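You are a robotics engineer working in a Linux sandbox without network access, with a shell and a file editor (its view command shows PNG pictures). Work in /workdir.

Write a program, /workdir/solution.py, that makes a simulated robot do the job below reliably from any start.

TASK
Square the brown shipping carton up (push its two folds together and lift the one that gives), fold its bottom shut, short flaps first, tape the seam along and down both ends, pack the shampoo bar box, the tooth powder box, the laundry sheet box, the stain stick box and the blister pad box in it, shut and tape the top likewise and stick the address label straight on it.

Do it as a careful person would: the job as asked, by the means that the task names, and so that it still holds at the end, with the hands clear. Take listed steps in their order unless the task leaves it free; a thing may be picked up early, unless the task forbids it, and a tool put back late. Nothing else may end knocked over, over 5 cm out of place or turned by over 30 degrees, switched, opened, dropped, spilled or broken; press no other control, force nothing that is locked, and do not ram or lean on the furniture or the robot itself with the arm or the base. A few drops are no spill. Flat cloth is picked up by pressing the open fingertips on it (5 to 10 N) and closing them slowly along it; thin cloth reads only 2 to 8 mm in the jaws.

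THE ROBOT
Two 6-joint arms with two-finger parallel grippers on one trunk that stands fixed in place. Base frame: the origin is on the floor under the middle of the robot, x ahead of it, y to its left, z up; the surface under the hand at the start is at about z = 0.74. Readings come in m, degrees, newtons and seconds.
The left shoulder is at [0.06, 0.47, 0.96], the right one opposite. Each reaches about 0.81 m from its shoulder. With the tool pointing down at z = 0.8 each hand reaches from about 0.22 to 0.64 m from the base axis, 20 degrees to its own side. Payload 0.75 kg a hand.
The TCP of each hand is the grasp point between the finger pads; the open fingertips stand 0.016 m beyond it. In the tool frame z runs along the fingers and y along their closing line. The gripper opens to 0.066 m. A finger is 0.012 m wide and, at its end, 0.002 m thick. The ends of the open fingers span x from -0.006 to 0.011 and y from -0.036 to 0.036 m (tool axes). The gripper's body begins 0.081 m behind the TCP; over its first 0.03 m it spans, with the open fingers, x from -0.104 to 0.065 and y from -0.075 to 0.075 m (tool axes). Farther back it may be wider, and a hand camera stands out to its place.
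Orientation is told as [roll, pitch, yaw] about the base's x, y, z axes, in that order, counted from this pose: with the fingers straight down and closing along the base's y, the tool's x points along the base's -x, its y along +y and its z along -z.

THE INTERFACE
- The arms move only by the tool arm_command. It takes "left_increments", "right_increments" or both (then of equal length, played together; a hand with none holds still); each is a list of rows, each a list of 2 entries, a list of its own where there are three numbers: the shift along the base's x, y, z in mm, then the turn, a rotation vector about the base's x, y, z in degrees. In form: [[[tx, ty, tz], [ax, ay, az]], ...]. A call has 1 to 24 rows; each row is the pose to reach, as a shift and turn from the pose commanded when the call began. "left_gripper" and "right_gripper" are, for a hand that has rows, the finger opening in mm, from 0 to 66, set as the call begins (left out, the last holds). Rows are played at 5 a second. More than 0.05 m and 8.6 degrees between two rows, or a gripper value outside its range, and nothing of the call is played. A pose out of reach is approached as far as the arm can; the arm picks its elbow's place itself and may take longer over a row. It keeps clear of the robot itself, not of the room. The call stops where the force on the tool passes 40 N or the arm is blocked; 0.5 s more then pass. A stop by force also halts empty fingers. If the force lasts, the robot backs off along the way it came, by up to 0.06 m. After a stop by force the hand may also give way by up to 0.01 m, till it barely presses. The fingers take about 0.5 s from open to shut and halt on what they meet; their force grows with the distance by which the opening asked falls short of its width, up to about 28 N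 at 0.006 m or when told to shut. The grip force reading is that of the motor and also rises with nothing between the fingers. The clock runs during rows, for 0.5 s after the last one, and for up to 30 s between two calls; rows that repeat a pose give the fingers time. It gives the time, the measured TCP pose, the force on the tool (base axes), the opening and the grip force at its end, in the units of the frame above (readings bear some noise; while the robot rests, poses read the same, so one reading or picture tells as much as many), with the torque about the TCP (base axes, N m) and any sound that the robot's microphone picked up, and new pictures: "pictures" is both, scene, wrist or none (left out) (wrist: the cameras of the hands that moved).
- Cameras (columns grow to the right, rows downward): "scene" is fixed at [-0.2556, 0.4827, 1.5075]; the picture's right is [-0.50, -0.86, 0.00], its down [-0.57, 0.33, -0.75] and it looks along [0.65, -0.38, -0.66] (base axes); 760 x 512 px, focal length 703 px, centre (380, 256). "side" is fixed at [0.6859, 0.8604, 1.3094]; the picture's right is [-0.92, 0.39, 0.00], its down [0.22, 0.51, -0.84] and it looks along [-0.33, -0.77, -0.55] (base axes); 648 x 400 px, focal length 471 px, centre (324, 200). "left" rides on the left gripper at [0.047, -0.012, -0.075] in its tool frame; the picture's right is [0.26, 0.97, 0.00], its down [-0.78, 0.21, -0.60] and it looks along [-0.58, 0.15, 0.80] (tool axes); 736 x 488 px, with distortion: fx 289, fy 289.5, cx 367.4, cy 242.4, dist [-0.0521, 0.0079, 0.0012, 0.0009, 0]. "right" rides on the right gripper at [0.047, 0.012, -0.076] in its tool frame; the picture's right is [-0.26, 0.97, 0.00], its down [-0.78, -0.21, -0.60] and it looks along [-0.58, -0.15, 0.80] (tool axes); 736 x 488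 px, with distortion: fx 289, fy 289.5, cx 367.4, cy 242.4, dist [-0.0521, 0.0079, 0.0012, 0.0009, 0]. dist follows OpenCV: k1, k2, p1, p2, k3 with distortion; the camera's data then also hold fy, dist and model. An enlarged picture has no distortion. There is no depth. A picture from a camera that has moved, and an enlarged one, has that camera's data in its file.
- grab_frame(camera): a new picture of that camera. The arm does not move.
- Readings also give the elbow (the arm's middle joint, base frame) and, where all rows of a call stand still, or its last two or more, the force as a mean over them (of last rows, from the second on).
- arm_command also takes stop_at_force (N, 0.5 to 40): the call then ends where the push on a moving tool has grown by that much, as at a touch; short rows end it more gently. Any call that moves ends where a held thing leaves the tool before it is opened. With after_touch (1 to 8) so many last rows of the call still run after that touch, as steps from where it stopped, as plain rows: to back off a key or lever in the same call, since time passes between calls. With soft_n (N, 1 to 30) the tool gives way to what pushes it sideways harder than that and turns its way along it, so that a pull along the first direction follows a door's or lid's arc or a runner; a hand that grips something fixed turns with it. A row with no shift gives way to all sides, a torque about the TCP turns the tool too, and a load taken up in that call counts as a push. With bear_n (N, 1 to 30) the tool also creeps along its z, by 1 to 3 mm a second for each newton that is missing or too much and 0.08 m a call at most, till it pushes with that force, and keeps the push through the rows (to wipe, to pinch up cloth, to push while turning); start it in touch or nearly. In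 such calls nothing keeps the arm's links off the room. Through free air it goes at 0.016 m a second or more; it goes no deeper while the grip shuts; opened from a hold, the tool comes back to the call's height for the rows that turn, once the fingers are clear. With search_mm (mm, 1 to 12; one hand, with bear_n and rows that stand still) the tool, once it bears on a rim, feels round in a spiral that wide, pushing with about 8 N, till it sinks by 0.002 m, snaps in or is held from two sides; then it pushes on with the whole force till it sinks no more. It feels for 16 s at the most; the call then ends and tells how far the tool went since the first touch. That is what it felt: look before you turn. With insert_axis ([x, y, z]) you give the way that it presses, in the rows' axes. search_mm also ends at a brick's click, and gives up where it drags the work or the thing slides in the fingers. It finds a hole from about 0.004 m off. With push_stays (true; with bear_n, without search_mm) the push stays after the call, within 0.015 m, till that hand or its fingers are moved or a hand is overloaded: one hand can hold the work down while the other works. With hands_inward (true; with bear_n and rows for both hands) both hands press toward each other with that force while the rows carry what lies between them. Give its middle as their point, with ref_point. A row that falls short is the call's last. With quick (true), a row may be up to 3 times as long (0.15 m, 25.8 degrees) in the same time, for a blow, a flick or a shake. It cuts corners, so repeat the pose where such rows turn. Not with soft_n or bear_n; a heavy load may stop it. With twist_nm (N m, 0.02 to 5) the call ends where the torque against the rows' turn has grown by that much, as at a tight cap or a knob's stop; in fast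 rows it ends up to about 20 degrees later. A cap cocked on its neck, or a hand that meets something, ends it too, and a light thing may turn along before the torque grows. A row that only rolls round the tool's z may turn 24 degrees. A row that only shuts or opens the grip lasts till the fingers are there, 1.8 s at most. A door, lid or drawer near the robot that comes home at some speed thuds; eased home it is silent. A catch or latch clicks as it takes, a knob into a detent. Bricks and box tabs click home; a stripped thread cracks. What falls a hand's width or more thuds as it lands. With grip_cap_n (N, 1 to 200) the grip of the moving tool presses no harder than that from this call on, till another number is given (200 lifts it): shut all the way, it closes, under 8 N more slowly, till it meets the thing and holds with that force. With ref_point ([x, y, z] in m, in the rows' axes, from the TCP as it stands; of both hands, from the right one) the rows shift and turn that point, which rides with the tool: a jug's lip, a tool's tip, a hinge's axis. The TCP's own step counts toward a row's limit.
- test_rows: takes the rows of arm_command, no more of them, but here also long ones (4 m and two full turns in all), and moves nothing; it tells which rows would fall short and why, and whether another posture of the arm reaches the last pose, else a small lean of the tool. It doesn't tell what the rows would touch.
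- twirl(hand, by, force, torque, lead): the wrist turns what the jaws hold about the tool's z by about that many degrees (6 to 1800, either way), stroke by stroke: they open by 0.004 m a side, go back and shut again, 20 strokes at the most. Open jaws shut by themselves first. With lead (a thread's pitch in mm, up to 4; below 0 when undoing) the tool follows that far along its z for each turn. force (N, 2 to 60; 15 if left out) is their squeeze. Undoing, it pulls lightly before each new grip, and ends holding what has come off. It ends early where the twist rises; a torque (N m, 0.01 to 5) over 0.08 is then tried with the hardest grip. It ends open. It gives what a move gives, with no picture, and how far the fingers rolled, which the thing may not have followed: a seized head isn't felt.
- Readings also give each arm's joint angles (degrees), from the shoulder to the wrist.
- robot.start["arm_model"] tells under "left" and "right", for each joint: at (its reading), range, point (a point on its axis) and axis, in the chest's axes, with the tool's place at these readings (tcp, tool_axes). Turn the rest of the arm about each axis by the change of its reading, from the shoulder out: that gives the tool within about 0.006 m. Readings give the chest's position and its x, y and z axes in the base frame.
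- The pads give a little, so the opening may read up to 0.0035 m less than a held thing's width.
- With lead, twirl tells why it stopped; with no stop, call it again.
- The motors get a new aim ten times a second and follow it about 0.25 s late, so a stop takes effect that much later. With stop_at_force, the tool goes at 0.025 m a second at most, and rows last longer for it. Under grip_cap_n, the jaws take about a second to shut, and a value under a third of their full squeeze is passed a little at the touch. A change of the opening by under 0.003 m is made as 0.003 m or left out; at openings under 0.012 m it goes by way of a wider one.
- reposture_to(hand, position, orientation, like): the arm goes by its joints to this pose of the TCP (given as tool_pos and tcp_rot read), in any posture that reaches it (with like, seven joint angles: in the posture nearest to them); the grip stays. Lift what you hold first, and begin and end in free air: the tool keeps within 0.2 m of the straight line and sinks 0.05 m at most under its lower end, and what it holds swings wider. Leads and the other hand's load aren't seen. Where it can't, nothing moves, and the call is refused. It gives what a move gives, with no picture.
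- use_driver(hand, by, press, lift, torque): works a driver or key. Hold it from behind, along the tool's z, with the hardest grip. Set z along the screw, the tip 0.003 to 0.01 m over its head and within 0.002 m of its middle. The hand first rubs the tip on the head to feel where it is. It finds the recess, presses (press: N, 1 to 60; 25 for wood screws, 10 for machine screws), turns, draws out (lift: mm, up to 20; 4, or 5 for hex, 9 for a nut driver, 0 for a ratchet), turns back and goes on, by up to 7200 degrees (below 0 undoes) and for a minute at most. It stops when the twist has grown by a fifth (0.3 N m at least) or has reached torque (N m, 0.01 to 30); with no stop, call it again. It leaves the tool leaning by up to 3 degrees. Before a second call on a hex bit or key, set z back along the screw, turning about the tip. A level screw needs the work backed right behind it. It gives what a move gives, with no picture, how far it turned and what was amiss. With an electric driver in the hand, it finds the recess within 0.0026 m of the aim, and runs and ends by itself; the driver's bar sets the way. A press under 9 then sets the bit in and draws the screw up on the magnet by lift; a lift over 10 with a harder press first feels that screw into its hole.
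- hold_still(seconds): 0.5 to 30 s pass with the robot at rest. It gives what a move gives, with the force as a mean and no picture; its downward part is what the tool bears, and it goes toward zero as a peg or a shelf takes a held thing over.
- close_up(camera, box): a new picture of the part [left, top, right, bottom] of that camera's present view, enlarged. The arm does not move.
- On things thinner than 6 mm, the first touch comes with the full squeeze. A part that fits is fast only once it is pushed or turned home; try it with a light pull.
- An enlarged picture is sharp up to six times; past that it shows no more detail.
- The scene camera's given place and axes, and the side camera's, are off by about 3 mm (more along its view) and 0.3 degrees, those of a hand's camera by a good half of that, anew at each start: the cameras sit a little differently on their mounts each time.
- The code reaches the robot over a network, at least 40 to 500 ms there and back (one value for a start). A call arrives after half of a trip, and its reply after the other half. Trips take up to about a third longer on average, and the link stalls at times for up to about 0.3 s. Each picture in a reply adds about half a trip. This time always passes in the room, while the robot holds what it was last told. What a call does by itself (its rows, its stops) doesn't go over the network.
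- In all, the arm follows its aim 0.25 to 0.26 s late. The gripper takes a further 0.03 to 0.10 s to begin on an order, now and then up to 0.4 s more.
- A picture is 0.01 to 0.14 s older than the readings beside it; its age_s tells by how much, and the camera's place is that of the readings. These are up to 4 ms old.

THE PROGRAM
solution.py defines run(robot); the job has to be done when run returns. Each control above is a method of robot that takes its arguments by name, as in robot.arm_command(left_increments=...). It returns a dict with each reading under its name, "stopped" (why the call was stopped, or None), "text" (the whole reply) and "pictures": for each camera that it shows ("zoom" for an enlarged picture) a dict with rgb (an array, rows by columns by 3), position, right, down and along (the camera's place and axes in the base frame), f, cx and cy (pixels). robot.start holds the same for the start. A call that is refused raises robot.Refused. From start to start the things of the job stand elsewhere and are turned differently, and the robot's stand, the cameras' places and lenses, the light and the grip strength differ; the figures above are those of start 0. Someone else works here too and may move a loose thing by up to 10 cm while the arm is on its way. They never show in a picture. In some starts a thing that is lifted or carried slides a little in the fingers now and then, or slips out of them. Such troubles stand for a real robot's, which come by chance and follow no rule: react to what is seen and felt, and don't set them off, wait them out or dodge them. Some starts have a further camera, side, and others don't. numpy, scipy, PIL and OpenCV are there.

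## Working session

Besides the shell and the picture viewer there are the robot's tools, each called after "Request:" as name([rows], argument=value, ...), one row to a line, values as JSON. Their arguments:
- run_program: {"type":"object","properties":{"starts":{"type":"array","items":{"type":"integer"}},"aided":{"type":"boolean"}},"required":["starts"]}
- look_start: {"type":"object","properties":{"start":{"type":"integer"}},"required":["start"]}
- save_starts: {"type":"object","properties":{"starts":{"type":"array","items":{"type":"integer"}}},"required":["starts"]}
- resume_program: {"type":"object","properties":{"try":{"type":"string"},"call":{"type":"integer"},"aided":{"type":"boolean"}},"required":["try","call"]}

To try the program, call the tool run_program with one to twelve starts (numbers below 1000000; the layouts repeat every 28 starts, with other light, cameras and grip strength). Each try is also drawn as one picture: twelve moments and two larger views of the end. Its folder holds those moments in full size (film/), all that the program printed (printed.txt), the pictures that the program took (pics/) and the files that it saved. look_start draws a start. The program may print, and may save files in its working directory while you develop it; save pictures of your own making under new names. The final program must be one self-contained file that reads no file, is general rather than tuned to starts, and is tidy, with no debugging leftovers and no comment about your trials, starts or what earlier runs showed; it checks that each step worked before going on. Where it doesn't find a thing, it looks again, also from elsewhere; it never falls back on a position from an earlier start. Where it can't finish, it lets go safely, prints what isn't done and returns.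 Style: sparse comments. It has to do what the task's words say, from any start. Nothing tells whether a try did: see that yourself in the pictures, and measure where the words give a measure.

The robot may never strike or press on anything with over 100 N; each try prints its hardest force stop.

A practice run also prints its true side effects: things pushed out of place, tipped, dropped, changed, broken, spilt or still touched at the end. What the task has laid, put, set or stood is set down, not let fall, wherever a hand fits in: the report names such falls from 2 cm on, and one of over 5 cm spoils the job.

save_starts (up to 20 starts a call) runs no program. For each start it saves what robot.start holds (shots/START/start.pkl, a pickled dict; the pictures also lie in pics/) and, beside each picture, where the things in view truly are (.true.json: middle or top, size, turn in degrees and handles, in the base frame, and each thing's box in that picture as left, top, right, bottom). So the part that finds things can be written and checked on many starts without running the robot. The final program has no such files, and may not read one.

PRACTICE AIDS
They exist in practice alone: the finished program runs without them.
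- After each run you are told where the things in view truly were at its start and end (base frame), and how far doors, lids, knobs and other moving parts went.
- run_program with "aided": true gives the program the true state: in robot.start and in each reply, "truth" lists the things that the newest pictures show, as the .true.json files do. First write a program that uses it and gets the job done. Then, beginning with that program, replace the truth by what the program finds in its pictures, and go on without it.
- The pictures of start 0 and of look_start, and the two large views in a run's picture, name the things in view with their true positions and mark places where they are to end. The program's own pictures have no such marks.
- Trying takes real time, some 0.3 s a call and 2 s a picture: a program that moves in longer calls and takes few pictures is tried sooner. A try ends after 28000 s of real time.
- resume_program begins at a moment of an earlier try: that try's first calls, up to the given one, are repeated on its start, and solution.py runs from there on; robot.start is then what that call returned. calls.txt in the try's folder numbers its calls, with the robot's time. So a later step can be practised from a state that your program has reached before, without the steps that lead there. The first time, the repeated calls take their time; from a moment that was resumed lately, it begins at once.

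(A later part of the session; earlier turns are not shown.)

```bash
cd /workdir; cat src/g_calib.py src/h_watch.py src/i_boxes.py
```

```text
def flat_outline(slots):
    """Points on the rim of the flat carton's upper face, with the rim's direction and its outward side."""
    left, slot, right, gap = -(LONG + SHORT) / 2, (SHORT - LONG) / 2, (LONG + SHORT) / 2, 0.0025
    at = lambda u, w: vec(u, w, 0.0068 + 0.0059 * min((u - left) / SHORT, 1))
    sides = [(at(left, -0.045), at(left, 0.045), -X, 5), (at(right, -0.045), at(right, 0.045), X, 5)]
    for s in (1, -1):
        near, short, long = s * 0.055, s * 0.1338, s * HALF
        sides += [(at(left + gap, short), at(slot - gap, short), s * Y, 8), (at(slot + gap, long), at(right - gap, long), s * Y, 14),
                  (at(left + gap, near), at(left + gap, short), -X, 5), (at(right - gap, near), at(right - gap, long), X, 5)]
        if slots:
            sides += [(at(slot - gap, near), at(slot - gap, short), X, 4), (at(slot + gap, near), at(slot + gap, long), -X, 4)]
    rows = [(p, unit(b - a), out) for a, b, out, n in sides for p in np.linspace(a, b, n + 2)[1:-1]]
    return [np.array(column) for column in zip(*rows)]


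def flat_edges(view, camera, points, along, outward, reach):
    """Look across the rim, as far as `reach` pixels, for where the face's colour ends. Gives which points were found, the pixels and normals."""
    def tones(px):
        f = view.sample(view.logs, px)
        return np.stack([f[..., 0] - f[..., 2], f[..., 0] - f[..., 1], f.mean(-1)], -1)

    inner = tones(view.project(0.6 * points + 0.4 * points.mean(0), camera))
    face = np.median(inner[inner[:, 2] > np.percentile(inner[:, 2], 85) - 0.5], 0)
    px = view.project(points, camera)
    t = view.project(points + 1e-3 * along, camera) - px
    t /= np.linalg.norm(t, axis=1)[:, None] + 1e-9
    n = t[:, ::-1] * (1, -1)
    n *= np.sign(((view.project(points + 1e-3 * outward, camera) - px) * n).sum(1))[:, None]
    s = np.arange(-reach - 3, reach + 3.1, 0.5)
    profile = np.mean([tones(px[:, None] + s[:, None] * n[:, None] + k * t[:, None]) for k in (-1, 0, 1)], 0)
    f = np.dstack([profile[..., 0], np.exp(profile[..., 2] - face[2])])
    inside = (np.abs(profile[:, :-6] - face) < (0.15, 0.07, 0.5)).all(2)
    step = np.linalg.norm(f[:, 6:] - f[:, :-6], axis=2) * inside * np.exp(-0.5 * (s[3:-3] / reach) ** 2)
    k, rows = step.argmax(1), np.arange(len(px))
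    fine = np.linalg.norm(f[:, 4:-2] - f[:, 2:-4], axis=2)
    w = np.maximum(fine - 0.3 * fine[rows, k][:, None], 0) * (np.abs(np.arange(step.shape[1]) - k[:, None]) <= 3)
    found = px + ((w * s[3:-3]).sum(1) / (w.sum(1) + 1e-9))[:, None] * n
    good = (step[rows, k] > 0.2) & (tones(found + 7 * n)[:, 2] > face[2] - 0.9)
    return np.nonzero(good)[0], found[good], n[good]


def calibrate(views, arms, flat):
    """Fit the joints' zero errors, the cameras' mounts and the flat carton's pose to pictures of it. Also gives the worst picture's share of good edges."""
    names = sorted({v.name for v in views})
    spread = np.r_[8, 8, 1.5, [1.2, 0.7, 0.5, 3.5, 1.2, 3.5] * 2,
                   np.ravel([(1.2, 1.2, 1.2, 0.2, 0.2, 0.2) if name in arms else (2, 2, 3, 0.2, 0.2, 0.2) for name in names])]
    bent = [v.q + Arm.FLEX * arms[v.name].chain.torques(v.q) if v.name in arms else None for v in views]

    def parts(x):
        return dict(zip(arms, x[3:15].reshape(2, 6))), {name: Pose(y[:3] / 1000, from_rotvec(y[3:])) for name, y in zip(names, x[15:].reshape(-1, 6))}

    def cameras(x):
        offsets, mounts = parts(x)
        return [(v.told if q is None else arms[v.name].chain.forward(q + offsets[v.name]) @ v.mount) @ mounts[v.name] for v, q in zip(views, bent)]

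    def misses(x):
        rim = nudged(flat, x) @ points
        return [((v.project(rim[k], camera) - px) * n).sum(1) for v, camera, (k, px, n) in zip(views, cameras(x), seen)]

    x = np.zeros(len(spread))
    for reach in (45, 30, 18, 10, 5, 3):
        points, along, outward = flat_outline(reach <= 5)
        pose = nudged(flat, x)
        seen = [flat_edges(v, camera, pose @ points, along @ pose.R.T, outward @ pose.R.T, reach) for v, camera in zip(views, cameras(x))]
        x = refine(lambda y: np.concatenate(misses(y)), x, spread, max(reach / 4, 0.8))[0]
    return nudged(flat, x), *parts(x), min(np.sum(np.abs(r) < 1.5) / len(points) for v, r in zip(views, misses(x)) if v.name in arms)
class Watching(Machine):
    """Keeps track of where things are."""

    def __init__(self, robot):
        super().__init__(robot)
        self.fixed = {name: View(p, name) for name, p in robot.start["pictures"].items() if name in ("scene", "side")}
        self.tables, self.mounts, self.boxes = {}, {}, {}
        self.flat = self.carton = self.gun = self.label = None

    def obstacles(self, but=None):
        blocks = [box for name, box in self.boxes.items() if name != but]
        if self.gun:
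            blocks += [b.at(self.gun) for b in GUN_HULL]
        if self.label:
            blocks.append(FEEDER.at(self.label))
        if self.carton:
            blocks.append(self.carton.hull())
        return blocks

    def picture(self, name, at=None, half=0.25):
        """A hand camera's view, or a fixed camera's, enlarged round a place."""
        whole, box = self.fixed.get(name), None
        if whole and at is not None:
            span = whole.size / whole.size[1] * whole.f[0] * half / norm(whole.pose.p - at)
            box = np.clip(whole.project(at) + np.outer((-1, 1), span), 0, whole.size).astype(int)
        if box is not None and np.ptp(box, axis=0).min() > 30:
            view = View(self.robot.close_up(camera=name, box=box.ravel().tolist())["pictures"]["zoom"], name)
        else:
            view = View(self.robot.grab_frame(camera=name)["pictures"][name], name)
        if not whole:
            arm = self.arms[name]
            view.q, view.mount, view.slack = arm.q.copy(), arm.told.inv() @ view.told, 20
            view.pose, view.hidden = arm.pose @ view.mount, [arm.pose @ points for points in arm.in_sight()]
        if self.mounts:
            view.pose, view.slack = view.pose @ self.mounts[name], 2
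        view.table = self.tables[name] if name in self.tables else table_colour([view])
        return view

    def look(self, at=None, half=0.25, hands=HANDS):
        return [self.picture(name, at, half) for name in (*self.fixed, *hands)]

    def facing(self, arm, eye, at):
        """A handy pose at `eye` from which the hand's camera sees a place."""
        def cost(pose):
            q, margin = arm.chain.solve(pose)
            return np.abs(q - arm.q).max() - 20 * min(margin, q[4] - 10, 20) - 2e4 * min(arm.room(pose, 0.066, blocks)[0], 0.03)

        d, blocks = unit(at - eye), self.obstacles()
        return min((Pose(eye, rot(d, roll) @ aim(d, X) @ rot(Y, 17)) for roll in range(0, 360, 30)), key=cost)

    def watch(self, at, find, what, hands=HANDS, offset=(-0.06, 0.28, 0.21), half=0.25):
        """Look at a place with the hands drawn back to their sides, and again from elsewhere if `find` gives nothing."""
        for k, shift in enumerate(((0, 0, 0), (0.07, 0.03, 0.05), (-0.05, -0.06, 0.1))):
            eyes = {name: at + (vec(*offset) + shift) * (1, 1 if name == "left" else -1, 1) for name in hands}
            self.swing(**{name: self.facing(self.arms[name], eye, at) for name, eye in eyes.items()}, grip=dict.fromkeys(hands, 66), rest=1)
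            found = find(self.look(at, half + 0.12 * k, hands))
            if found:
                return found
        raise Trouble(f"{what} is not to be seen where it should be")

    def see_flat(self):
        self.flat = self.watch(self.flat.p if self.flat else vec(0.42, 0, TABLE), find_flat, "the flat carton", offset=(-0.06, 0.22, 0.26), half=0.3)
        return self.flat

    def see_carton(self, guess=None, **looseness):
        self.carton = guess = (guess or self.carton).resting()
        self.carton = self.watch(guess.pose.p, lambda views: find_carton(views, guess, **looseness), "the carton")
        return self.carton

    def glance(self, **looseness):
        """Check on the carton without moving the hands."""
        self.carton = find_carton(self.look(self.carton.pose.p), self.carton, **looseness) or self.carton
        return self.carton

    def see_gun(self):
        self.gun = self.watch(self.gun.p, lambda views: find_gun(views, self.gun), "the tape gun", ["right"], (-0.1, 0.02, 0.22), 0.2)

    def see_label(self):
        self.label = self.watch(self.label.p, lambda views: find_label(views, self.label), "the label", ["right"], (-0.08, 0, 0.15), 0.12)

    def see_boxes(self, views):
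        """Note the boxes on the table that these views show. Gives the names of those that they don't."""
        mask = self.carton.hull().distance(Plan.spots(TABLE + 0.03)) > 0 if self.carton else 1
        found = {name: find_box(views, name, box, mask) for name, box in self.boxes.items()}
        self.boxes.update({name: box for name, box in found.items() if box})
        return [name for name, box in found.items() if not box]

    def learn_arms(self):
        """Look at the flat carton from several postures to learn where the hands truly are."""
        self.mounts = {}
        self.flat = find_flat(self.look(hands=())) or self.see_flat()
        views = self.look(hands=())
        for x, y, z, roll in ((0.33, 0.14, 0.96, -30), (0.27, 0.32, 0.94, -100), (0.47, 0.28, 0.94, -95), (0.52, 0.38, 0.94, 105)):
            eyes = [(vec(x, side * y, z), unit(self.flat.p - vec(x, side * y, z)), side * roll) for side in (1, -1)]
            self.swing(*[Pose(p, rot(d, spin) @ aim(d, np.cross(Z, d)) @ rot(Y, 17)) for p, d, spin in eyes], rest=1)
            for name, arm in self.arms.items():
                arm.learn()
                views.append(self.picture(name))
        self.flat, offsets, self.mounts, share = calibrate(views, self.arms, self.flat)
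        self.tables = {name: table_colour([v for v in views if v.name == name]) for name in self.mounts}
        for name, arm in self.arms.items():
            arm.offset = offsets[name]
            arm.let_be()
        if share < 0.1:
            raise Trouble("the pictures of the flat carton don't agree")

    def survey(self):
        """Find the table's edge, the boxes, the tape gun and the label."""
        views, found = self.look(hands=()), {}
        finders = {"tape gun": find_gun, "label": find_label, **{name: partial(find_box, name=name) for name in BOXES}}
        for k, (left, right) in enumerate((((0.3, 0.36), (0.33, -0.28)), ((0.48, 0.28), (0.46, -0.42)), ((0.48, 0.5), (0.3, -0.5)), ((0.44, 0.12), (0.44, -0.16)))):
            self.swing(*[Pose((*p, 1.03), hand(0, 90)) for p in (left, right)], rest=1)
            views += [self.picture(name) for name in HANDS]
            if k:
                found = {name: found.get(name) or find(views) for name, find in finders.items()}
                if all(found.values()):
                    self.edge, self.gun, self.label, self.boxes = find_edge(views), found.pop("tape gun"), found.pop("label"), found
                    self.bare = Plan.evidence(views, weigh((range(DARK), -1), ([BARE], 1)), TABLE) > 0.3
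                    return
        raise Trouble("not found: " + ", ".join(name for name in found if not found[name]))
SKEWS = [(yaw, roll) for roll in (0, 12, -12, 22, -22) for yaw in (0, 12, -12, 24, -24)]
ANY_GRIP = range(0, 51, 10), (0, 0.014, 0.028), SKEWS
# In the order of packing: the hand's pitches and shifts on the box, the carton's end that it goes to, and its lean there.
STOWAGE = {"shampoo bar": ((23, 18), (0.012, 0.018), 1, 20), "tooth powder": ((31, 26), (0.005, 0.015), 1, -20),
           "blister pad": ((-3, -8, 2), (-0.016, -0.023), -1, 20), "stain stick": ((0, -6, 4), (-0.018, -0.028), -1, -20),
           "laundry sheet": ((14, 8, 20, 28), (0, 0.012, -0.012), 0, 0)}


def box_grip(box, pitch, shift=0.0, yaw=0.0, roll=0.0):
    """The hand in the box's frame, leaning toward its x, and the opening; None if the jaws cannot hold it so."""
    R = rot(Z, yaw) @ rot(X, roll) @ hand(0, 90 - pitch)
    top = box.size[2] / 2
    low = (fingers(0.066) @ R.T)[:, 2].min()
    pose = Pose((-shift, 0, max(0.005 - 0.0001 * abs(roll) - top, top - 0.026) - low), R)
    sides = grid(np.linspace(-0.5, 0.5, 26), (-0.5, 0.5), np.linspace(-0.5, 0.5, 13)) * box.size
    seen = pose.inv() @ sides
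    caught = (np.abs(seen[:, 0] - 0.001) < 0.008) & (seen[:, 2] < 0.016)
    deep = sides[caught & (sides[:, 2] < top - 0.007), 1]
    if len(deep) and deep.min() < 0 < deep.max() and np.ptp(seen[caught, 1]) < 0.057:
        y = seen[caught, 1]
        return pose @ Pose((0, (y.min() + y.max()) / 2, 0)), min(np.ptp(y) + 0.022, 0.066)


def best_grip(arm, box, blocks, pitches, shifts, skews=((0, 0),)):
    """The roomiest way to take a box: the box as it will be held, the hand in its frame and the opening."""
    best = -np.inf, None
    for yaw, roll in skews:
        for pitch in pitches:
            for shift in shifts:
                worth = -0.1 * abs(pitch - pitches[0]) - 100 * abs(shift - shifts[0]) - 0.12 * abs(yaw) - 0.2 * abs(roll)
                grip = worth + 10 > best[0] and box_grip(box, pitch, shift, yaw, roll)
                for held in (box.pose, box.pose.turned(Z, 180)) if grip else ():
                    gap, margin = arm.room(held @ grip[0], grip[1], blocks)
                    score = worth + min(1000 * gap - 2, margin - 3, 10)
                    if gap > 0.002 and margin > 3 and score > best[0]:
                        best = score, (Block(held, box.size), *grip)
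    return best[1]


def footprint(box):
    return box.pose @ (grid(np.linspace(-0.5, 0.5, 5), (-0.5, 0, 0.5), [-0.4]) * box.size)


class Handling(Watching):
    """Picks boxes up and puts them aside."""

    def pick(self, arm, name, box, grip, jaws):
        """Take a box after a last look at it, and lift it clear of the others."""
        blocks, grasp = self.obstacles(name), box.pose @ grip
        backs = [grasp.moved(up * Z - back * grasp.R[:, 2]) for back, up in ((0.1, 0.01), (0.07, 0.05), (0.04, 0.08))]
        aloof = next((p for p in backs if np.all(np.array(arm.room(p, jaws, blocks)) > (0.006, 3))), backs[-1])
        arm.point = vec(0, 0, 0)
        self.swing(**{arm.name: aloof}, grip={arm.name: 66})
        self.settle(arm, within=0.0015)
        seen = find_box([self.picture(arm.name)], name, box)
        if not seen or seen.size[2] != box.size[2] or np.any(np.array(seen.pose.gap(box.pose)) > (0.015, 12)):
            raise Trouble(f"the {name} box is not where it was")
        grasp = seen.pose @ grip
        self.move(**{arm.name: grasp.moved(0.005 * Z - 0.04 * grasp.R[:, 2])}, grip={arm.name: 1000 * jaws})
        self.settle(arm, within=0.0015)
        self.move(**{arm.name: grasp}, speed=0.06)
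        self.move(grip={arm.name: 0}, rest=4, grip_cap_n=9)
        if not -0.008 < arm.width - box.size[1] < 0.014:
            raise Trouble(f"the jaws missed the {name} box")
        del self.boxes[name]
        arm.load, arm.held, arm.cargo = [(-0.7 * Z, vec(0, 0, 0))], [Block(grip.inv(), box.size)], name
        self.move(**{arm.name: grasp.moved(0.055 * Z)})

    def set_down(self, arm, pose, jaws):
        self.move(**{arm.name: pose.moved(0.012 * Z)}, speed=0.1)
        self.settle(arm, within=0.002)
        if arm.width < 0.015:
            raise Trouble(f"the {arm.cargo} box slipped out")
        self.move(**{arm.name: pose}, speed=0.04)
        arm.load, arm.held, arm.cargo = [], [], None
        self.move(grip={arm.name: 1000 * jaws}, rest=2, grip_cap_n=200)

    def handy(self, name, box):
        """How the left hand can take a box for packing while the carton stands at the work place."""
        upright = [] if self.carton else [Block((0, 0, 0.095), (0.26, 0.19, 0.19)).at(self.place)]
        return best_grip(self.left, box, self.obstacles(name) + upright, *STOWAGE[name][:2])

    def parking(self, arm, name, box, grip, jaws):
        """A free place for a box that is handy for the left hand. The right hand passes it on by way of the flat carton."""
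        blocks, shoulder, spots = self.obstacles(name), self.left.chain.shoulder, []
        relay = arm is self.right and self.flat
        for spot in self.flat @ grid(np.arange(-0.15, 0.16, 0.03), (-0.06, 0, 0.06), [0.011]) if relay else grid(
                np.arange(self.edge.p[0] + 0.06, 0.64, 0.02), np.arange(-0.1, 0.6, 0.02), [TABLE]):
            for turn in (0, 25, -25, 50, -50, 90, -90):
                there = Block(level(*spot + box.size[2] / 2 * Z, heading(spot - shoulder) + turn), box.size)
                gap = min(b.distance(footprint(there)).min() for b in blocks + ([] if relay else self.zones))
                if gap > 0.018 and (relay or Plan.read(self.bare, footprint(Block(there.pose, box.size + 0.03))).mean() > 0.9):
                    spots.append((min(gap, 0.05) - 0.2 * abs(norm((spot - shoulder)[:2]) - 0.42) - 0.0001 * abs(turn), there))
        for _, there in sorted(spots, key=lambda s: -s[0]):
            if np.all(np.array(arm.room(there.pose @ grip, jaws, blocks)) > (0.008, 10)):
                if self.handy(name, there) if arm is self.left else best_grip(self.left, there, blocks, range(0, 51, 10), [0]):
                    return there

    def nudge(self, box):
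        """Push the far end of a box outward, so that it comes to point at the left shoulder."""
        arm = self.left
        out = heading(box.pose.p - arm.chain.shoulder)
        skew = wrap(box.pose.yaw - out, 180)
        pose, side = level(*box.pose.p, out + skew), np.sign(skew)
        touch = lambda back: pose @ vec(box.size[0] / 2 - 0.014, side * (box.size[1] / 2 + back), 0.012 - box.size[2] / 2)
        at = lambda p: tip_at(p, hand(out, 45), -0.0025)
        pivot = pose @ vec(-box.size[0] / 2, 0, 0)
        arm.point = vec(0, 0, 0.016)
        self.swing(at(touch(0.02) + 0.09 * Z), grip={"left": 0})
        self.move(at(touch(0.02)), speed=0.08)
        self.move([at(pivot + rot(Z, -side * a) @ (touch(0) - pivot)) for a in np.linspace(0, 42, 7)], speed=0.04)
        self.move(arm.goal.moved(-0.12 * arm.goal.R[:, 2]), grip={"left": 66})

    def put_aside(self, names):
        """Move the first of these boxes that can be taken to a better place, or else turn one."""
        for arm in self.arms.values():
            for name in names:
                way = best_grip(arm, self.boxes[name], self.obstacles(name), *ANY_GRIP)
                there = way and self.parking(arm, name, *way)
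                if there:
                    goal = there.pose @ way[1]
                    self.pick(arm, name, *way)
                    self.swing(**{arm.name: goal.moved(0.055 * Z)})
                    self.set_down(arm, goal, way[2])
                    self.boxes[name] = there
                    self.move(**{arm.name: [goal.moved(-0.04 * goal.R[:, 2]), goal.moved(0.06 * Z - 0.08 * goal.R[:, 2])]})
                    if arm is self.right:
                        self.swing(right=Pose((0.35, -0.35, 1.03), hand(0, 90)))
                    return
        self.nudge(self.boxes[names[0]])
        self.find_boxes()

    def find_boxes(self):
        """Look for the boxes that are still on the table."""
        views = self.look(hands=())
        for x, y in ((0.33, 0.33), (0.48, 0.24), (0.46, 0.48), (0.42, 0.1)):
            self.swing(Pose((x, y, 1.04), hand(0, 90)), grip={"left": 66}, rest=1)
            views.append(self.picture("left"))
            lost = self.see_boxes(views)
            if not lost:
                return
        raise Trouble("not found: " + ", ".join(lost))
```

```bash
cd /workdir; cat src/j_square.py src/k_fold.py src/l_tape.py
```

```text
class Squaring(Handling):
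    def choose_place(self):
        """The work place, where the carton can turn clear of the gun, and where the flat carton should lie for squaring."""
        x, gun = max(0.37, self.edge.p[0] + 0.102), [b.at(self.gun) for b in GUN_HULL]
        y = next((y for y in np.arange(0, 0.1, 0.01) if min(b.distance(vec(x, y, GUN_LEVEL)) for b in gun) > 0.168), 0.1)
        self.place = level(x, y, TABLE, -90)
        spots = [level(x, y, TABLE, -90) for y in np.arange(0, 0.16, 0.005)]
        self.berth = next((spot for spot in spots if self.lies_well(spot.moved(-0.012 * Y))), spots[-1])

    def lies_well(self, flat):
        rim = np.vstack([grid([0.2], np.linspace(-HALF, HALF, 9), [0.02]), grid([0.235], (-0.03, 0, 0.03), [0.02])])
        clear = min(b.at(self.gun).distance(flat @ rim).min() for b in GUN_HULL) > 0.008
        return clear and abs(wrap(flat.yaw + 90)) < 9 and abs(flat.p[0] - self.place.p[0]) < 0.035 and -0.03 < flat.p[1] < self.place.p[1] + 0.1

    def make_room(self):
        """Put aside the boxes that are in the carton's way or that the left hand can't take as they lie."""
        self.choose_place()
        end = self.flat if self.lies_well(self.flat) else self.berth
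        self.zones = [FLAT.at(self.flat.blend(end, s)) for s in (0, 0.25, 0.5, 0.75, 1)]
        self.zones += [Block((-0.22, 0, 0), (0.05, 0.09, 0.1)).at(end), Block((0, 0, 0), (0.33, 0.33, 0.1)).at(self.place)]
        for _ in range(12):
            amiss = [name for name, box in self.boxes.items()
                     if min(zone.distance(footprint(box)).min() for zone in self.zones) < 0.004 or not self.handy(name, box)]
            if not amiss:
                return
            self.put_aside(amiss)
        raise Trouble("the boxes stay in the way")

    def drag(self, flat, goal):
        """Press a fingertip of each hand on the flat carton and slide it toward the goal."""
        end = flat.blend(goal, 50 / max(50, flat.gap(goal)[1]))
        pressing = lambda arm, p: tip_at(p, hand(heading(p - arm.chain.shoulder), 77), 0.0075)
        spots = grid(np.linspace(-0.175, 0.175, 11), np.linspace(-0.105, 0.105, 7), [0.008])
        ends = np.array([flat @ spots, flat.blend(end, 0.5) @ spots, end @ spots])
        ease = [np.array([min(arm.ease([pressing(arm, p) for p in way]), 20, 500 * (way[:, 0].min() - max(self.edge.p[0] + 0.01, 0.27))) for way in ends.swapaxes(0, 1)])
                - 30 * np.abs(spots[:, 1]) for arm in self.arms.values()]
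        apart = (ends[:, :, None, 1] - ends[:, None, :, 1]).min(0)
        worth = np.minimum(np.minimum.outer(*ease), 200 * (apart - 0.15)) + 10 * apart
        chosen = spots[list(np.unravel_index(worth.argmax(), worth.shape))]
        at = lambda s, up=0.0: [pressing(arm, flat.blend(end, s) @ p + up * Z) for arm, p in zip(self.arms.values(), chosen)]
        self.touch_with((0.0075, 0, 0.016))
        self.swing(*at(0, 0.08), grip=each(0))
        self.move(*at(0, 0.012), speed=0.1)
        self.settle(self.left, self.right, within=0.002)
        self.feel(self.left, self.right, first=0.012, reach=0.027)
        chosen[:, 2] = [arm.tip[2] - TABLE for arm in self.arms.values()]
        pulls = {name: 2 * unit(end @ p - flat @ p) - 5 * Z for name, p in zip(HANDS, chosen)}
        self.move(*at(0), push=pulls)
        self.both([at(s) for s in np.linspace(0, 1, 7)[1:]], speed=0.06)
        self.move(push=each(0))
        self.move(*at(1, 0.06))
        self.flat = end

    def slide_flat(self):
        for _ in range(5):
            if self.lies_well(self.see_flat()):
                return
            self.drag(self.flat, self.berth)
        raise Trouble("the flat carton can't be slid to the work place")

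    def square(self, flat, over=137):
        """Push the folds together, lift the right one, and bend the corners well past square so that they stay open."""
        left, right, e, jaws = self.left, self.right, flat.R[:, 0], 0.022
        self.touch_with((0.0075, 0, 0.016), (0.0025, -jaws / 2, 0.016))
        stop = lambda p, dip=66: tip_at(p, hand(flat.yaw, dip, 180), 0.0075)
        hook = lambda p, dip=76: tip_at(p, hand(flat.yaw + 180, dip, 90), 0.0025, -jaws / 2)
        arc = lambda angle: SHORT * (sincos(angle)[1] * e + sincos(angle)[0] * Z)
        heel, toe = flat @ vec(-(LONG + SHORT) / 2, 0, 0.0041), flat @ vec((LONG + SHORT) / 2, 0, 0.002)
        self.swing(stop(heel - 0.012 * e + 0.09 * Z), hook(toe + 0.006 * e + 0.09 * Z), grip={"left": 60, "right": 1000 * jaws})
        self.move(stop(heel - 0.012 * e + 0.012 * Z), hook(toe + 0.006 * e + 0.018 * Z), speed=0.1)
        self.settle(left, right, within=0.002)
        self.feel(left, right, first=0.012, reach=0.03)
        heel[2], toe[2] = left.tip[2], right.tip[2] + 0.0066
        for rise, force in ((0, 13), (-0.001, 16), (0.001, 16)):
            self.move(stop(heel - 0.012 * e + 0.0015 * Z), hook(toe + 0.006 * e + rise * Z), speed=0.04)
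            self.settle(right, within=0.0007)
            self.move(stop(heel + 0.0005 * Z), hook(toe + rise * Z), speed=0.02)
            self.move(push={"left": 7 * e - 2 * Z, "right": -7 * e})
            span = (right.tip - left.tip) @ e
            self.move(right=hook(toe + arc(10) - arc(2)), speed=0.04, push={"left": force * e - 2 * Z, "right": -force * e})
            self.move(right=hook(toe + arc(21) - arc(2)), speed=0.05, push={"left": 8 * e - 2 * Z, "right": -8 * e})
            if 0.007 < span - (right.tip - left.tip) @ e < 0.02:
                break
            self.move(right=hook(toe + 0.002 * Z), speed=0.06, push={"left": 2 * e, "right": -2 * e})
            self.move(push=each(0))
        else:
            raise Trouble("the carton did not open")
        shift = ((left.tip - heel) @ e) * e
        heel, pivot = heel + shift + 0.0007 * Z, toe + shift - arc(2)
        slid = lambda angle: min(0.13, (arc(21) - arc(angle)) @ e) * e
        for angles, force in ((np.linspace(21, 45, 5), 4), (np.linspace(45, 84, 7), 3)):
            self.move([stop(heel + slid(t), np.interp(t, [50, 84], [66, 58])) for t in angles[1:]],
                      [hook(pivot + slid(t) + arc(t), np.interp(t, [21, 84], [76, 70])) for t in angles[1:]],
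                      speed=0.07, push={"left": force * e, "right": -force * unit(pivot + arc(angles[-1]) - heel)})
        angle = np.degrees(np.arccos(np.clip((SHORT + (right.tip - left.tip) @ e - span) / SHORT, -1, 1)))
        self.move(push={"right": -2 * e})
        self.feel(right, first=0.003, reach=0.015)
        pivot = right.tip - arc(angle) - 0.006 * Z
        self.move(right=hook(pivot + arc(angle), 70), speed=0.03)
        self.move(left.goal.moved(0.003 * Z - 0.02 * e), speed=0.04, push={"left": 0})
        self.move(left.goal.moved(-0.22 * left.goal.R[:, 2]))
        bent = lambda t, slack=0.0: hook(pivot + arc(t) * (1 + slack), np.interp(t, [100, over], [70, 62]))
        self.move(right=[bent(t) for t in np.linspace(angle, over, 13)[1:]], speed=0.06)
        self.move(right=[bent(t, (over - t) / 500) for t in np.linspace(over, 95, 7)[1:]], speed=0.06, push={"right": 0})
        self.move(right=[right.goal.moved(0.03 * (Z + e)), right.goal.moved(0.08 * Z + 0.06 * e)])
        return Carton(Pose(pivot - 0.1 * e, flat.R @ rot(X, 90)), 73)

    def open_carton(self):
        self.slide_flat()
        self.see_carton(self.square(self.flat), skew=15)
        self.flat = None

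    def stand(self):
        """Pinch the lying tube by its upper flap, hang it up and set it on its far flaps."""
        arm, tube = self.right, self.carton
        upright = Carton(self.place, tube.corner).resting()
        pinches = [Pose((along, CARD / 2, FLAP - 0.016), rot(Y, lean) @ aim(-Z, -Y)) for along, lean in ((0, 30), (0, 40), (0.015, 45), (0.03, 50))]
        pinch = next((p for p in pinches if arm.ease([upright.flap(BACK, 0) @ p]) > 3), pinches[-1])
        held = lambda carton, bend: carton.flap(BACK, -bend) @ pinch
        start, back = held(tube, 18), 0.05 * tube.pose.R[:, 2]
        arm.point = vec(0, 0, 0)
        self.swing(right=start.moved(back + 0.11 * Z), grip={"right": 55})
        self.move(right=[start.moved(back - 0.016 * Z), start.moved(-0.016 * Z)], speed=0.12)
        self.move(right=start, grip={"right": 0}, speed=0.03, rest=3)
        leg = upright.hinge(FRONT, -1) @ (FLAP * Z)
        tilted = lambda angle, bend: held(upright, bend).turned(upright.pose.R[:, 0], angle, leg)
        path = [start.blend(tilted(22, 16).moved(0.015 * Z), s).moved(0.05 * np.sin(np.pi * s) ** 0.5 * Z) for s in np.linspace(0.02, 1, 12)]
        self.move(right=[start.moved(0.02 * Z)] + path, speed=0.12, turn=25)
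        self.move(right=[tilted(22, 16), tilted(11, 8), tilted(0, 0).moved(-0.001 * Z)], speed=0.06)
        self.move(grip={"right": 40}, rest=2)
        self.move(right=arm.goal.moved(0.04 * Z - 0.05 * Y))
        self.see_carton(upright, skew=8)
def on_short_flaps(carton, angle, out=0.0, up=0.0):
    """Each hand's lower pad against a short flap."""
    return [tip_at(carton.flap(k, angle) @ vec(0, CARD + out, 0.062) + up * Z, hand(heading(-carton.hinge(k).R[:, 1]), 62, 90), y=-0.016)
            for k in (LEFT, RIGHT)]


def across_corners(carton, roll, jaws, up=(0, 0), along=0.085):
    """Each hand's jaws round one end of a long flap, the lower finger lying on the short flap."""
    return [carton.hinge(k) @ tip_at(vec(-along, -0.05, h - 0.004), hand(0, 30, roll + flip), y=side * jaws / 2)
            for k, flip, side, h in zip((BACK, FRONT), (180, 0), (1, -1), np.zeros(2) + up)]


def on_long_flaps(carton, angle, out=0.0, up=0.0):
    return [tip_at(carton.flap(k, angle) @ vec(-0.012, CARD + out + 0.005 * sincos(angle)[1], 0.066) + up * Z, hand(carton.yaw + turn, 47, 180))
            for k, turn in ((BACK, -8), (FRONT, 168))]


def astride_seam(carton, along, up=0.0):
    return tip_at(carton.pose @ vec(along, 0, TOP + up), hand(carton.yaw, 47, 180), -0.0025)


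class Folding(Squaring):
    def fold_short(self):
        tube = self.carton
        at = lambda angle, **where: on_short_flaps(tube.but(corner=np.interp(angle, [15, 60], [tube.corner, 88])), angle, **where)
        self.touch_with((0.0025, 0, 0.016))
        self.swing(*at(0, out=0.016, up=0.06), grip=each(32))
        self.move(*at(0, out=0.016), speed=0.08)
        self.both([at(angle) for angle in (0, 15, 30, 45, 60)], speed=0.04)
        self.both([at(angle) for angle in (80, 100, 112)], speed=0.06, rest=3)
        self.both([at(90), at(60), at(60, up=0.09)], speed=0.1)
        self.see_carton(tube.but(corner=88, upper=(0, 56, 0, 56)), flaps=(4, 12, 4, 12))
        if self.carton.upper[[LEFT, RIGHT]].min() < 30:
            raise Trouble("a short flap stands up")

    def break_long(self):
        """Hold the short flaps down and bend the long flaps in over their edges."""
        carton = self.carton
        at = partial(across_corners, carton)
        self.touch_with((0.0025, 0.033, 0.016), (0.0025, -0.033, 0.016))
        self.swing(*at(10, 0.066, 0.1), grip=each(66))
        self.settle(self.left, self.right, within=0.002)
        self.both([at(10, 0.066, 0.04), at(10, 0.066, 0.01)], speed=0.08)
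        self.move(*at(22, 0.066, -0.004), push=each(-14 * Z), speed=0.03)
        up = vec(self.left.tip[2], self.right.tip[2]) - carton.pose.p[2] - HALF_SHORT
        for rolls in ((22, 35, 50), (60, 72), (84, 96)):
            self.both([at(roll, 0.066, up) for roll in rolls], turn=25)
        for jaws in (56, 46):
            self.both([at(96, jaws / 1000, up)], grip=each(jaws), rest=4)
        self.both([at(80, 0.066, up + 0.004)], grip=each(66), push=each(0))
        self.both([at(70, 0.066, up + 0.008, 0.1), at(70, 0.066, up + 0.02, 0.14), at(70, 0.066, 0.06, 0.175)], speed=0.08)
        self.see_carton(carton.but(upper=(36, 75, 36, 75)), flaps=(15, 8, 15, 8))
        if self.carton.upper[[FRONT, BACK]].min() < 20:
            raise Trouble("a long flap is caught behind the short ones")

    def shut_long(self):
        """Push the long flaps down. The left hand stays on the seam."""
        carton = self.carton
        at = partial(on_long_flaps, carton)
        self.touch_with((0.0025, 0, 0.016))
        self.swing(*at(32, out=0.018, up=0.05), grip=each(0))
        self.move(*at(32, out=0.018), speed=0.1)
        self.both([at(angle) for angle in (32, 45, 60, 78, 93)], speed=0.05)
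        self.left.point = vec(-0.0025, 0, 0.016)
        self.move([astride_seam(carton, *key) for key in ((-0.04, 0.006), (-0.08, 0.006), (-0.08, 0))], grip={"left": 50}, speed=0.05)
        self.move(push={"left": -20 * Z})
        self.move(right=self.right.goal.moved(0.08 * Z + 0.04 * carton.pose.R[:, 0]))
        if self.left.tip[2] > carton.pose.p[2] + TOP + 0.01:
            raise Trouble("the long flaps don't go down")
        self.carton = carton.but(corner=90, upper=SHUT)
        self.swing(right=self.facing(self.right, carton.pose.p + (-0.06, -0.28, 0.21), carton.pose.p), grip={"right": 66}, rest=1)
        self.glance()

    def hold_seam(self):
        self.left.point = vec(-0.0025, 0, 0.016)
        self.swing(astride_seam(self.carton, -0.08, 0.05), grip={"left": 56})
        self.move(astride_seam(self.carton, -0.08), speed=0.06)
        self.move(push={"left": -20 * Z})

    def leave_seam(self):
        self.move(push={"left": 0})
        self.move(self.left.goal.moved(0.08 * Z))
ROLLER = vec(0.1415, -0.0505, 0)
HANDLE = vec(-0.06, -0.019, 0)
NOSE = vec(0.15, -0.05, -0.029)


def gun_at(roller, azimuth, pitch):
    """The gun upright, its roller at that place, drawn toward the azimuth with its handle raised by the pitch."""
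    way = toward(azimuth)
    side = np.cross(Z, way)
    R = rot(side, 90 - pitch) @ np.column_stack([-Z, -way, side])
    return Pose(roller - R @ ROLLER, R)


def gun_grasp(dip):
    return Pose((-0.075, -0.019, -0.003), aim(toward(0, dip), Y))


def gun_in_hand(nod=0.0):
    """The gun as it hangs in the jaws, pressed round by `nod` degrees."""
    return gun_grasp(28).inv().moved((-0.008, 0.001, 0.001)) @ Pose((0, 0, 0)).turned(Z, nod, HANDLE)


class Taping(Folding):
    def gun_lift(self, gun):
        """The hand's way from the handle up. The gun tips on its nose and turns in the jaws till its tail meets the palm."""
        def tipped(s, dip):
            return gun.turned(gun.R[:, 1], 42 * s, gun @ NOSE) @ gun_grasp(dip).blend(gun_in_hand().inv(), s)

        paths = [[tipped(s, dip) for s in np.linspace(0, 1, 7)] for dip in range(68, 93, 4)]
        return next((path for path in paths if self.right.ease(path) > 8), paths[-1]) + [(gun @ gun_grasp(50)).moved(0.3 * Z)]

    def take_gun(self):
        arm = self.right
        self.see_gun()
        gun, (grasp, *lift, high) = self.gun, self.gun_lift(self.gun)
        arm.point = vec(0, 0, 0)
        self.swing(right=grasp.moved(0.08 * Z), grip={"right": 60})
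        self.move(right=grasp.moved(0.045 * Z))
        self.settle(arm)
        self.move(right=grasp, speed=0.05)
        self.move(grip={"right": 0}, rest=3)
        if not 0.012 < arm.width < 0.03:
            raise Trouble("the jaws missed the gun's handle")
        self.gun_place, self.gun, held = self.gun_place or gun, None, gun_in_hand()
        arm.load, arm.point, arm.cargo = [(-1.8 * Z, vec(0, 0, 0))], held @ ROLLER, "gun"
        self.move(right=lift, speed=0.08)
        arm.load = [(-3.4 * Z, held @ vec(0.02, 0, 0))]
        self.move(right=high, speed=0.1)

    def carry_gun(self, pose):
        """Turn the gun about its middle on the way, so that it sweeps little room."""
        middle = Pose(gun_in_hand().p)
        start, end = self.right.goal @ middle, pose @ middle
        self.move(right=[start.blend(end, s).moved(0.04 * np.sin(np.pi * s) * Z) @ middle.inv() for s in np.linspace(0, 1, 13)[1:]])

    def put_gun(self):
        arm = self.right
        grasp, *lift, high = self.gun_lift(self.gun_place.turned(Z, 2.5, self.gun_place @ HANDLE))
        self.carry_gun(high)
        self.move(right=lift[-1].moved(0.01 * Z), speed=0.1)
        self.settle(arm, within=0.002)
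        arm.load = [(-1.8 * Z, vec(0, 0, 0))]
        self.move(right=lift[::-1], speed=0.06)
        arm.load = []
        self.move(right=grasp.moved(0.001 * Z), speed=0.04)
        self.move(grip={"right": 60}, rest=2)
        self.gun, arm.cargo = self.gun_place, None
        self.move(right=grasp.moved(0.08 * Z))

    def unwind(self, spots, **options):
        """Take the roller to one spot after the other till tape is heard to come off the roll."""
        before = self.rips
        for pose in spots:
            self.move(right=pose, speed=0.04, **options)
            if self.rips > before:
                return True
        return False

    def draw_tape(self):
        """Lay a strip from the middle of the seam to its right end and down the wall. Gives how many steps stayed silent."""
        arm, carton = self.right, self.carton
        way, side, top = carton.pose.R[:, 0], carton.pose.R[:, 1], carton.pose @ (TOP * Z)

        def at(along, across, up, pitch=30, nod=3.5):
            return gun_at(top + along * way + across * side + up * Z, carton.yaw, pitch) @ gun_in_hand(nod).inv()

        feeder = [FEEDER.at(self.label)]
        steep = next((pitch for pitch in range(14, 24, 2) if arm.room(at(0.14, 0, -0.065, pitch, -4), 0.02, feeder)[0] > 0.008), 24)
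        wall = lambda out, across, up: at(LONG / 2 + out, across, up, steep, -4)
        self.carry_gun(at(0.08, -0.02, 0.09))
        self.move(right=[at(0.01, -0.02, 0.08), at(-0.02, -0.02, 0.04)])
        self.settle(arm, within=0.002)
        arm.point = gun_in_hand(3.5) @ ROLLER
        heard = [self.unwind([at(-0.02, -0.02, 0.012), at(-0.02, 0, 0.012), at(-0.02, 0.008, 0.009), at(-0.02, -0.01, 0.006)], push={"right": -5 * Z})]
        for u in np.arange(0, 0.105, 0.02):
            heard.append(self.unwind([at(u, 0, 0.012), at(u + 0.007, 0, 0.009), at(u - 0.012, 0.01, 0.008), at(u, -0.01, 0.008)]))
        self.move(right=at(0.113, 0, 0.012), speed=0.04)
        self.move(right=at(0.113, 0, 0.04), push={"right": 0}, speed=0.06)
        self.move(right=[at(0.16, -0.01, 0.035), wall(0.04, -0.015, -0.02), wall(0.016, -0.015, -0.02)], speed=0.07)
        arm.point = gun_in_hand(-4) @ ROLLER
        self.move(push={"right": -6.5 * way})
        heard.append(self.unwind([wall(0.016, 0, h) for h in (-0.012, -0.006, 0, 0.006)] + [wall(0.012, 0, -0.012), wall(0.012, 0, -0.024)]))
        first = (arm.goal @ arm.point - top)[2]
        for h in (first - 0.02, first - 0.04):
            heard.append(self.unwind([wall(0.016, 0, h), wall(0.014, 0, h - 0.007), wall(0.012, 0.008, h + 0.01), wall(0.012, -0.008, h)]))
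        self.move(right=arm.goal.moved(0.02 * way), push={"right": 0}, speed=0.04)
        self.move(right=at(0.19, 0, 0.06, 40, -4), speed=0.08)
        return heard.count(False)

    def tape_half(self):
        if not self.left.push.any():
            self.hold_seam()
        self.take_gun()
        self.draw_tape()
        self.leave_seam()
        self.put_gun()
        self.see_carton(flaps=(8, 2, 8, 2))
```

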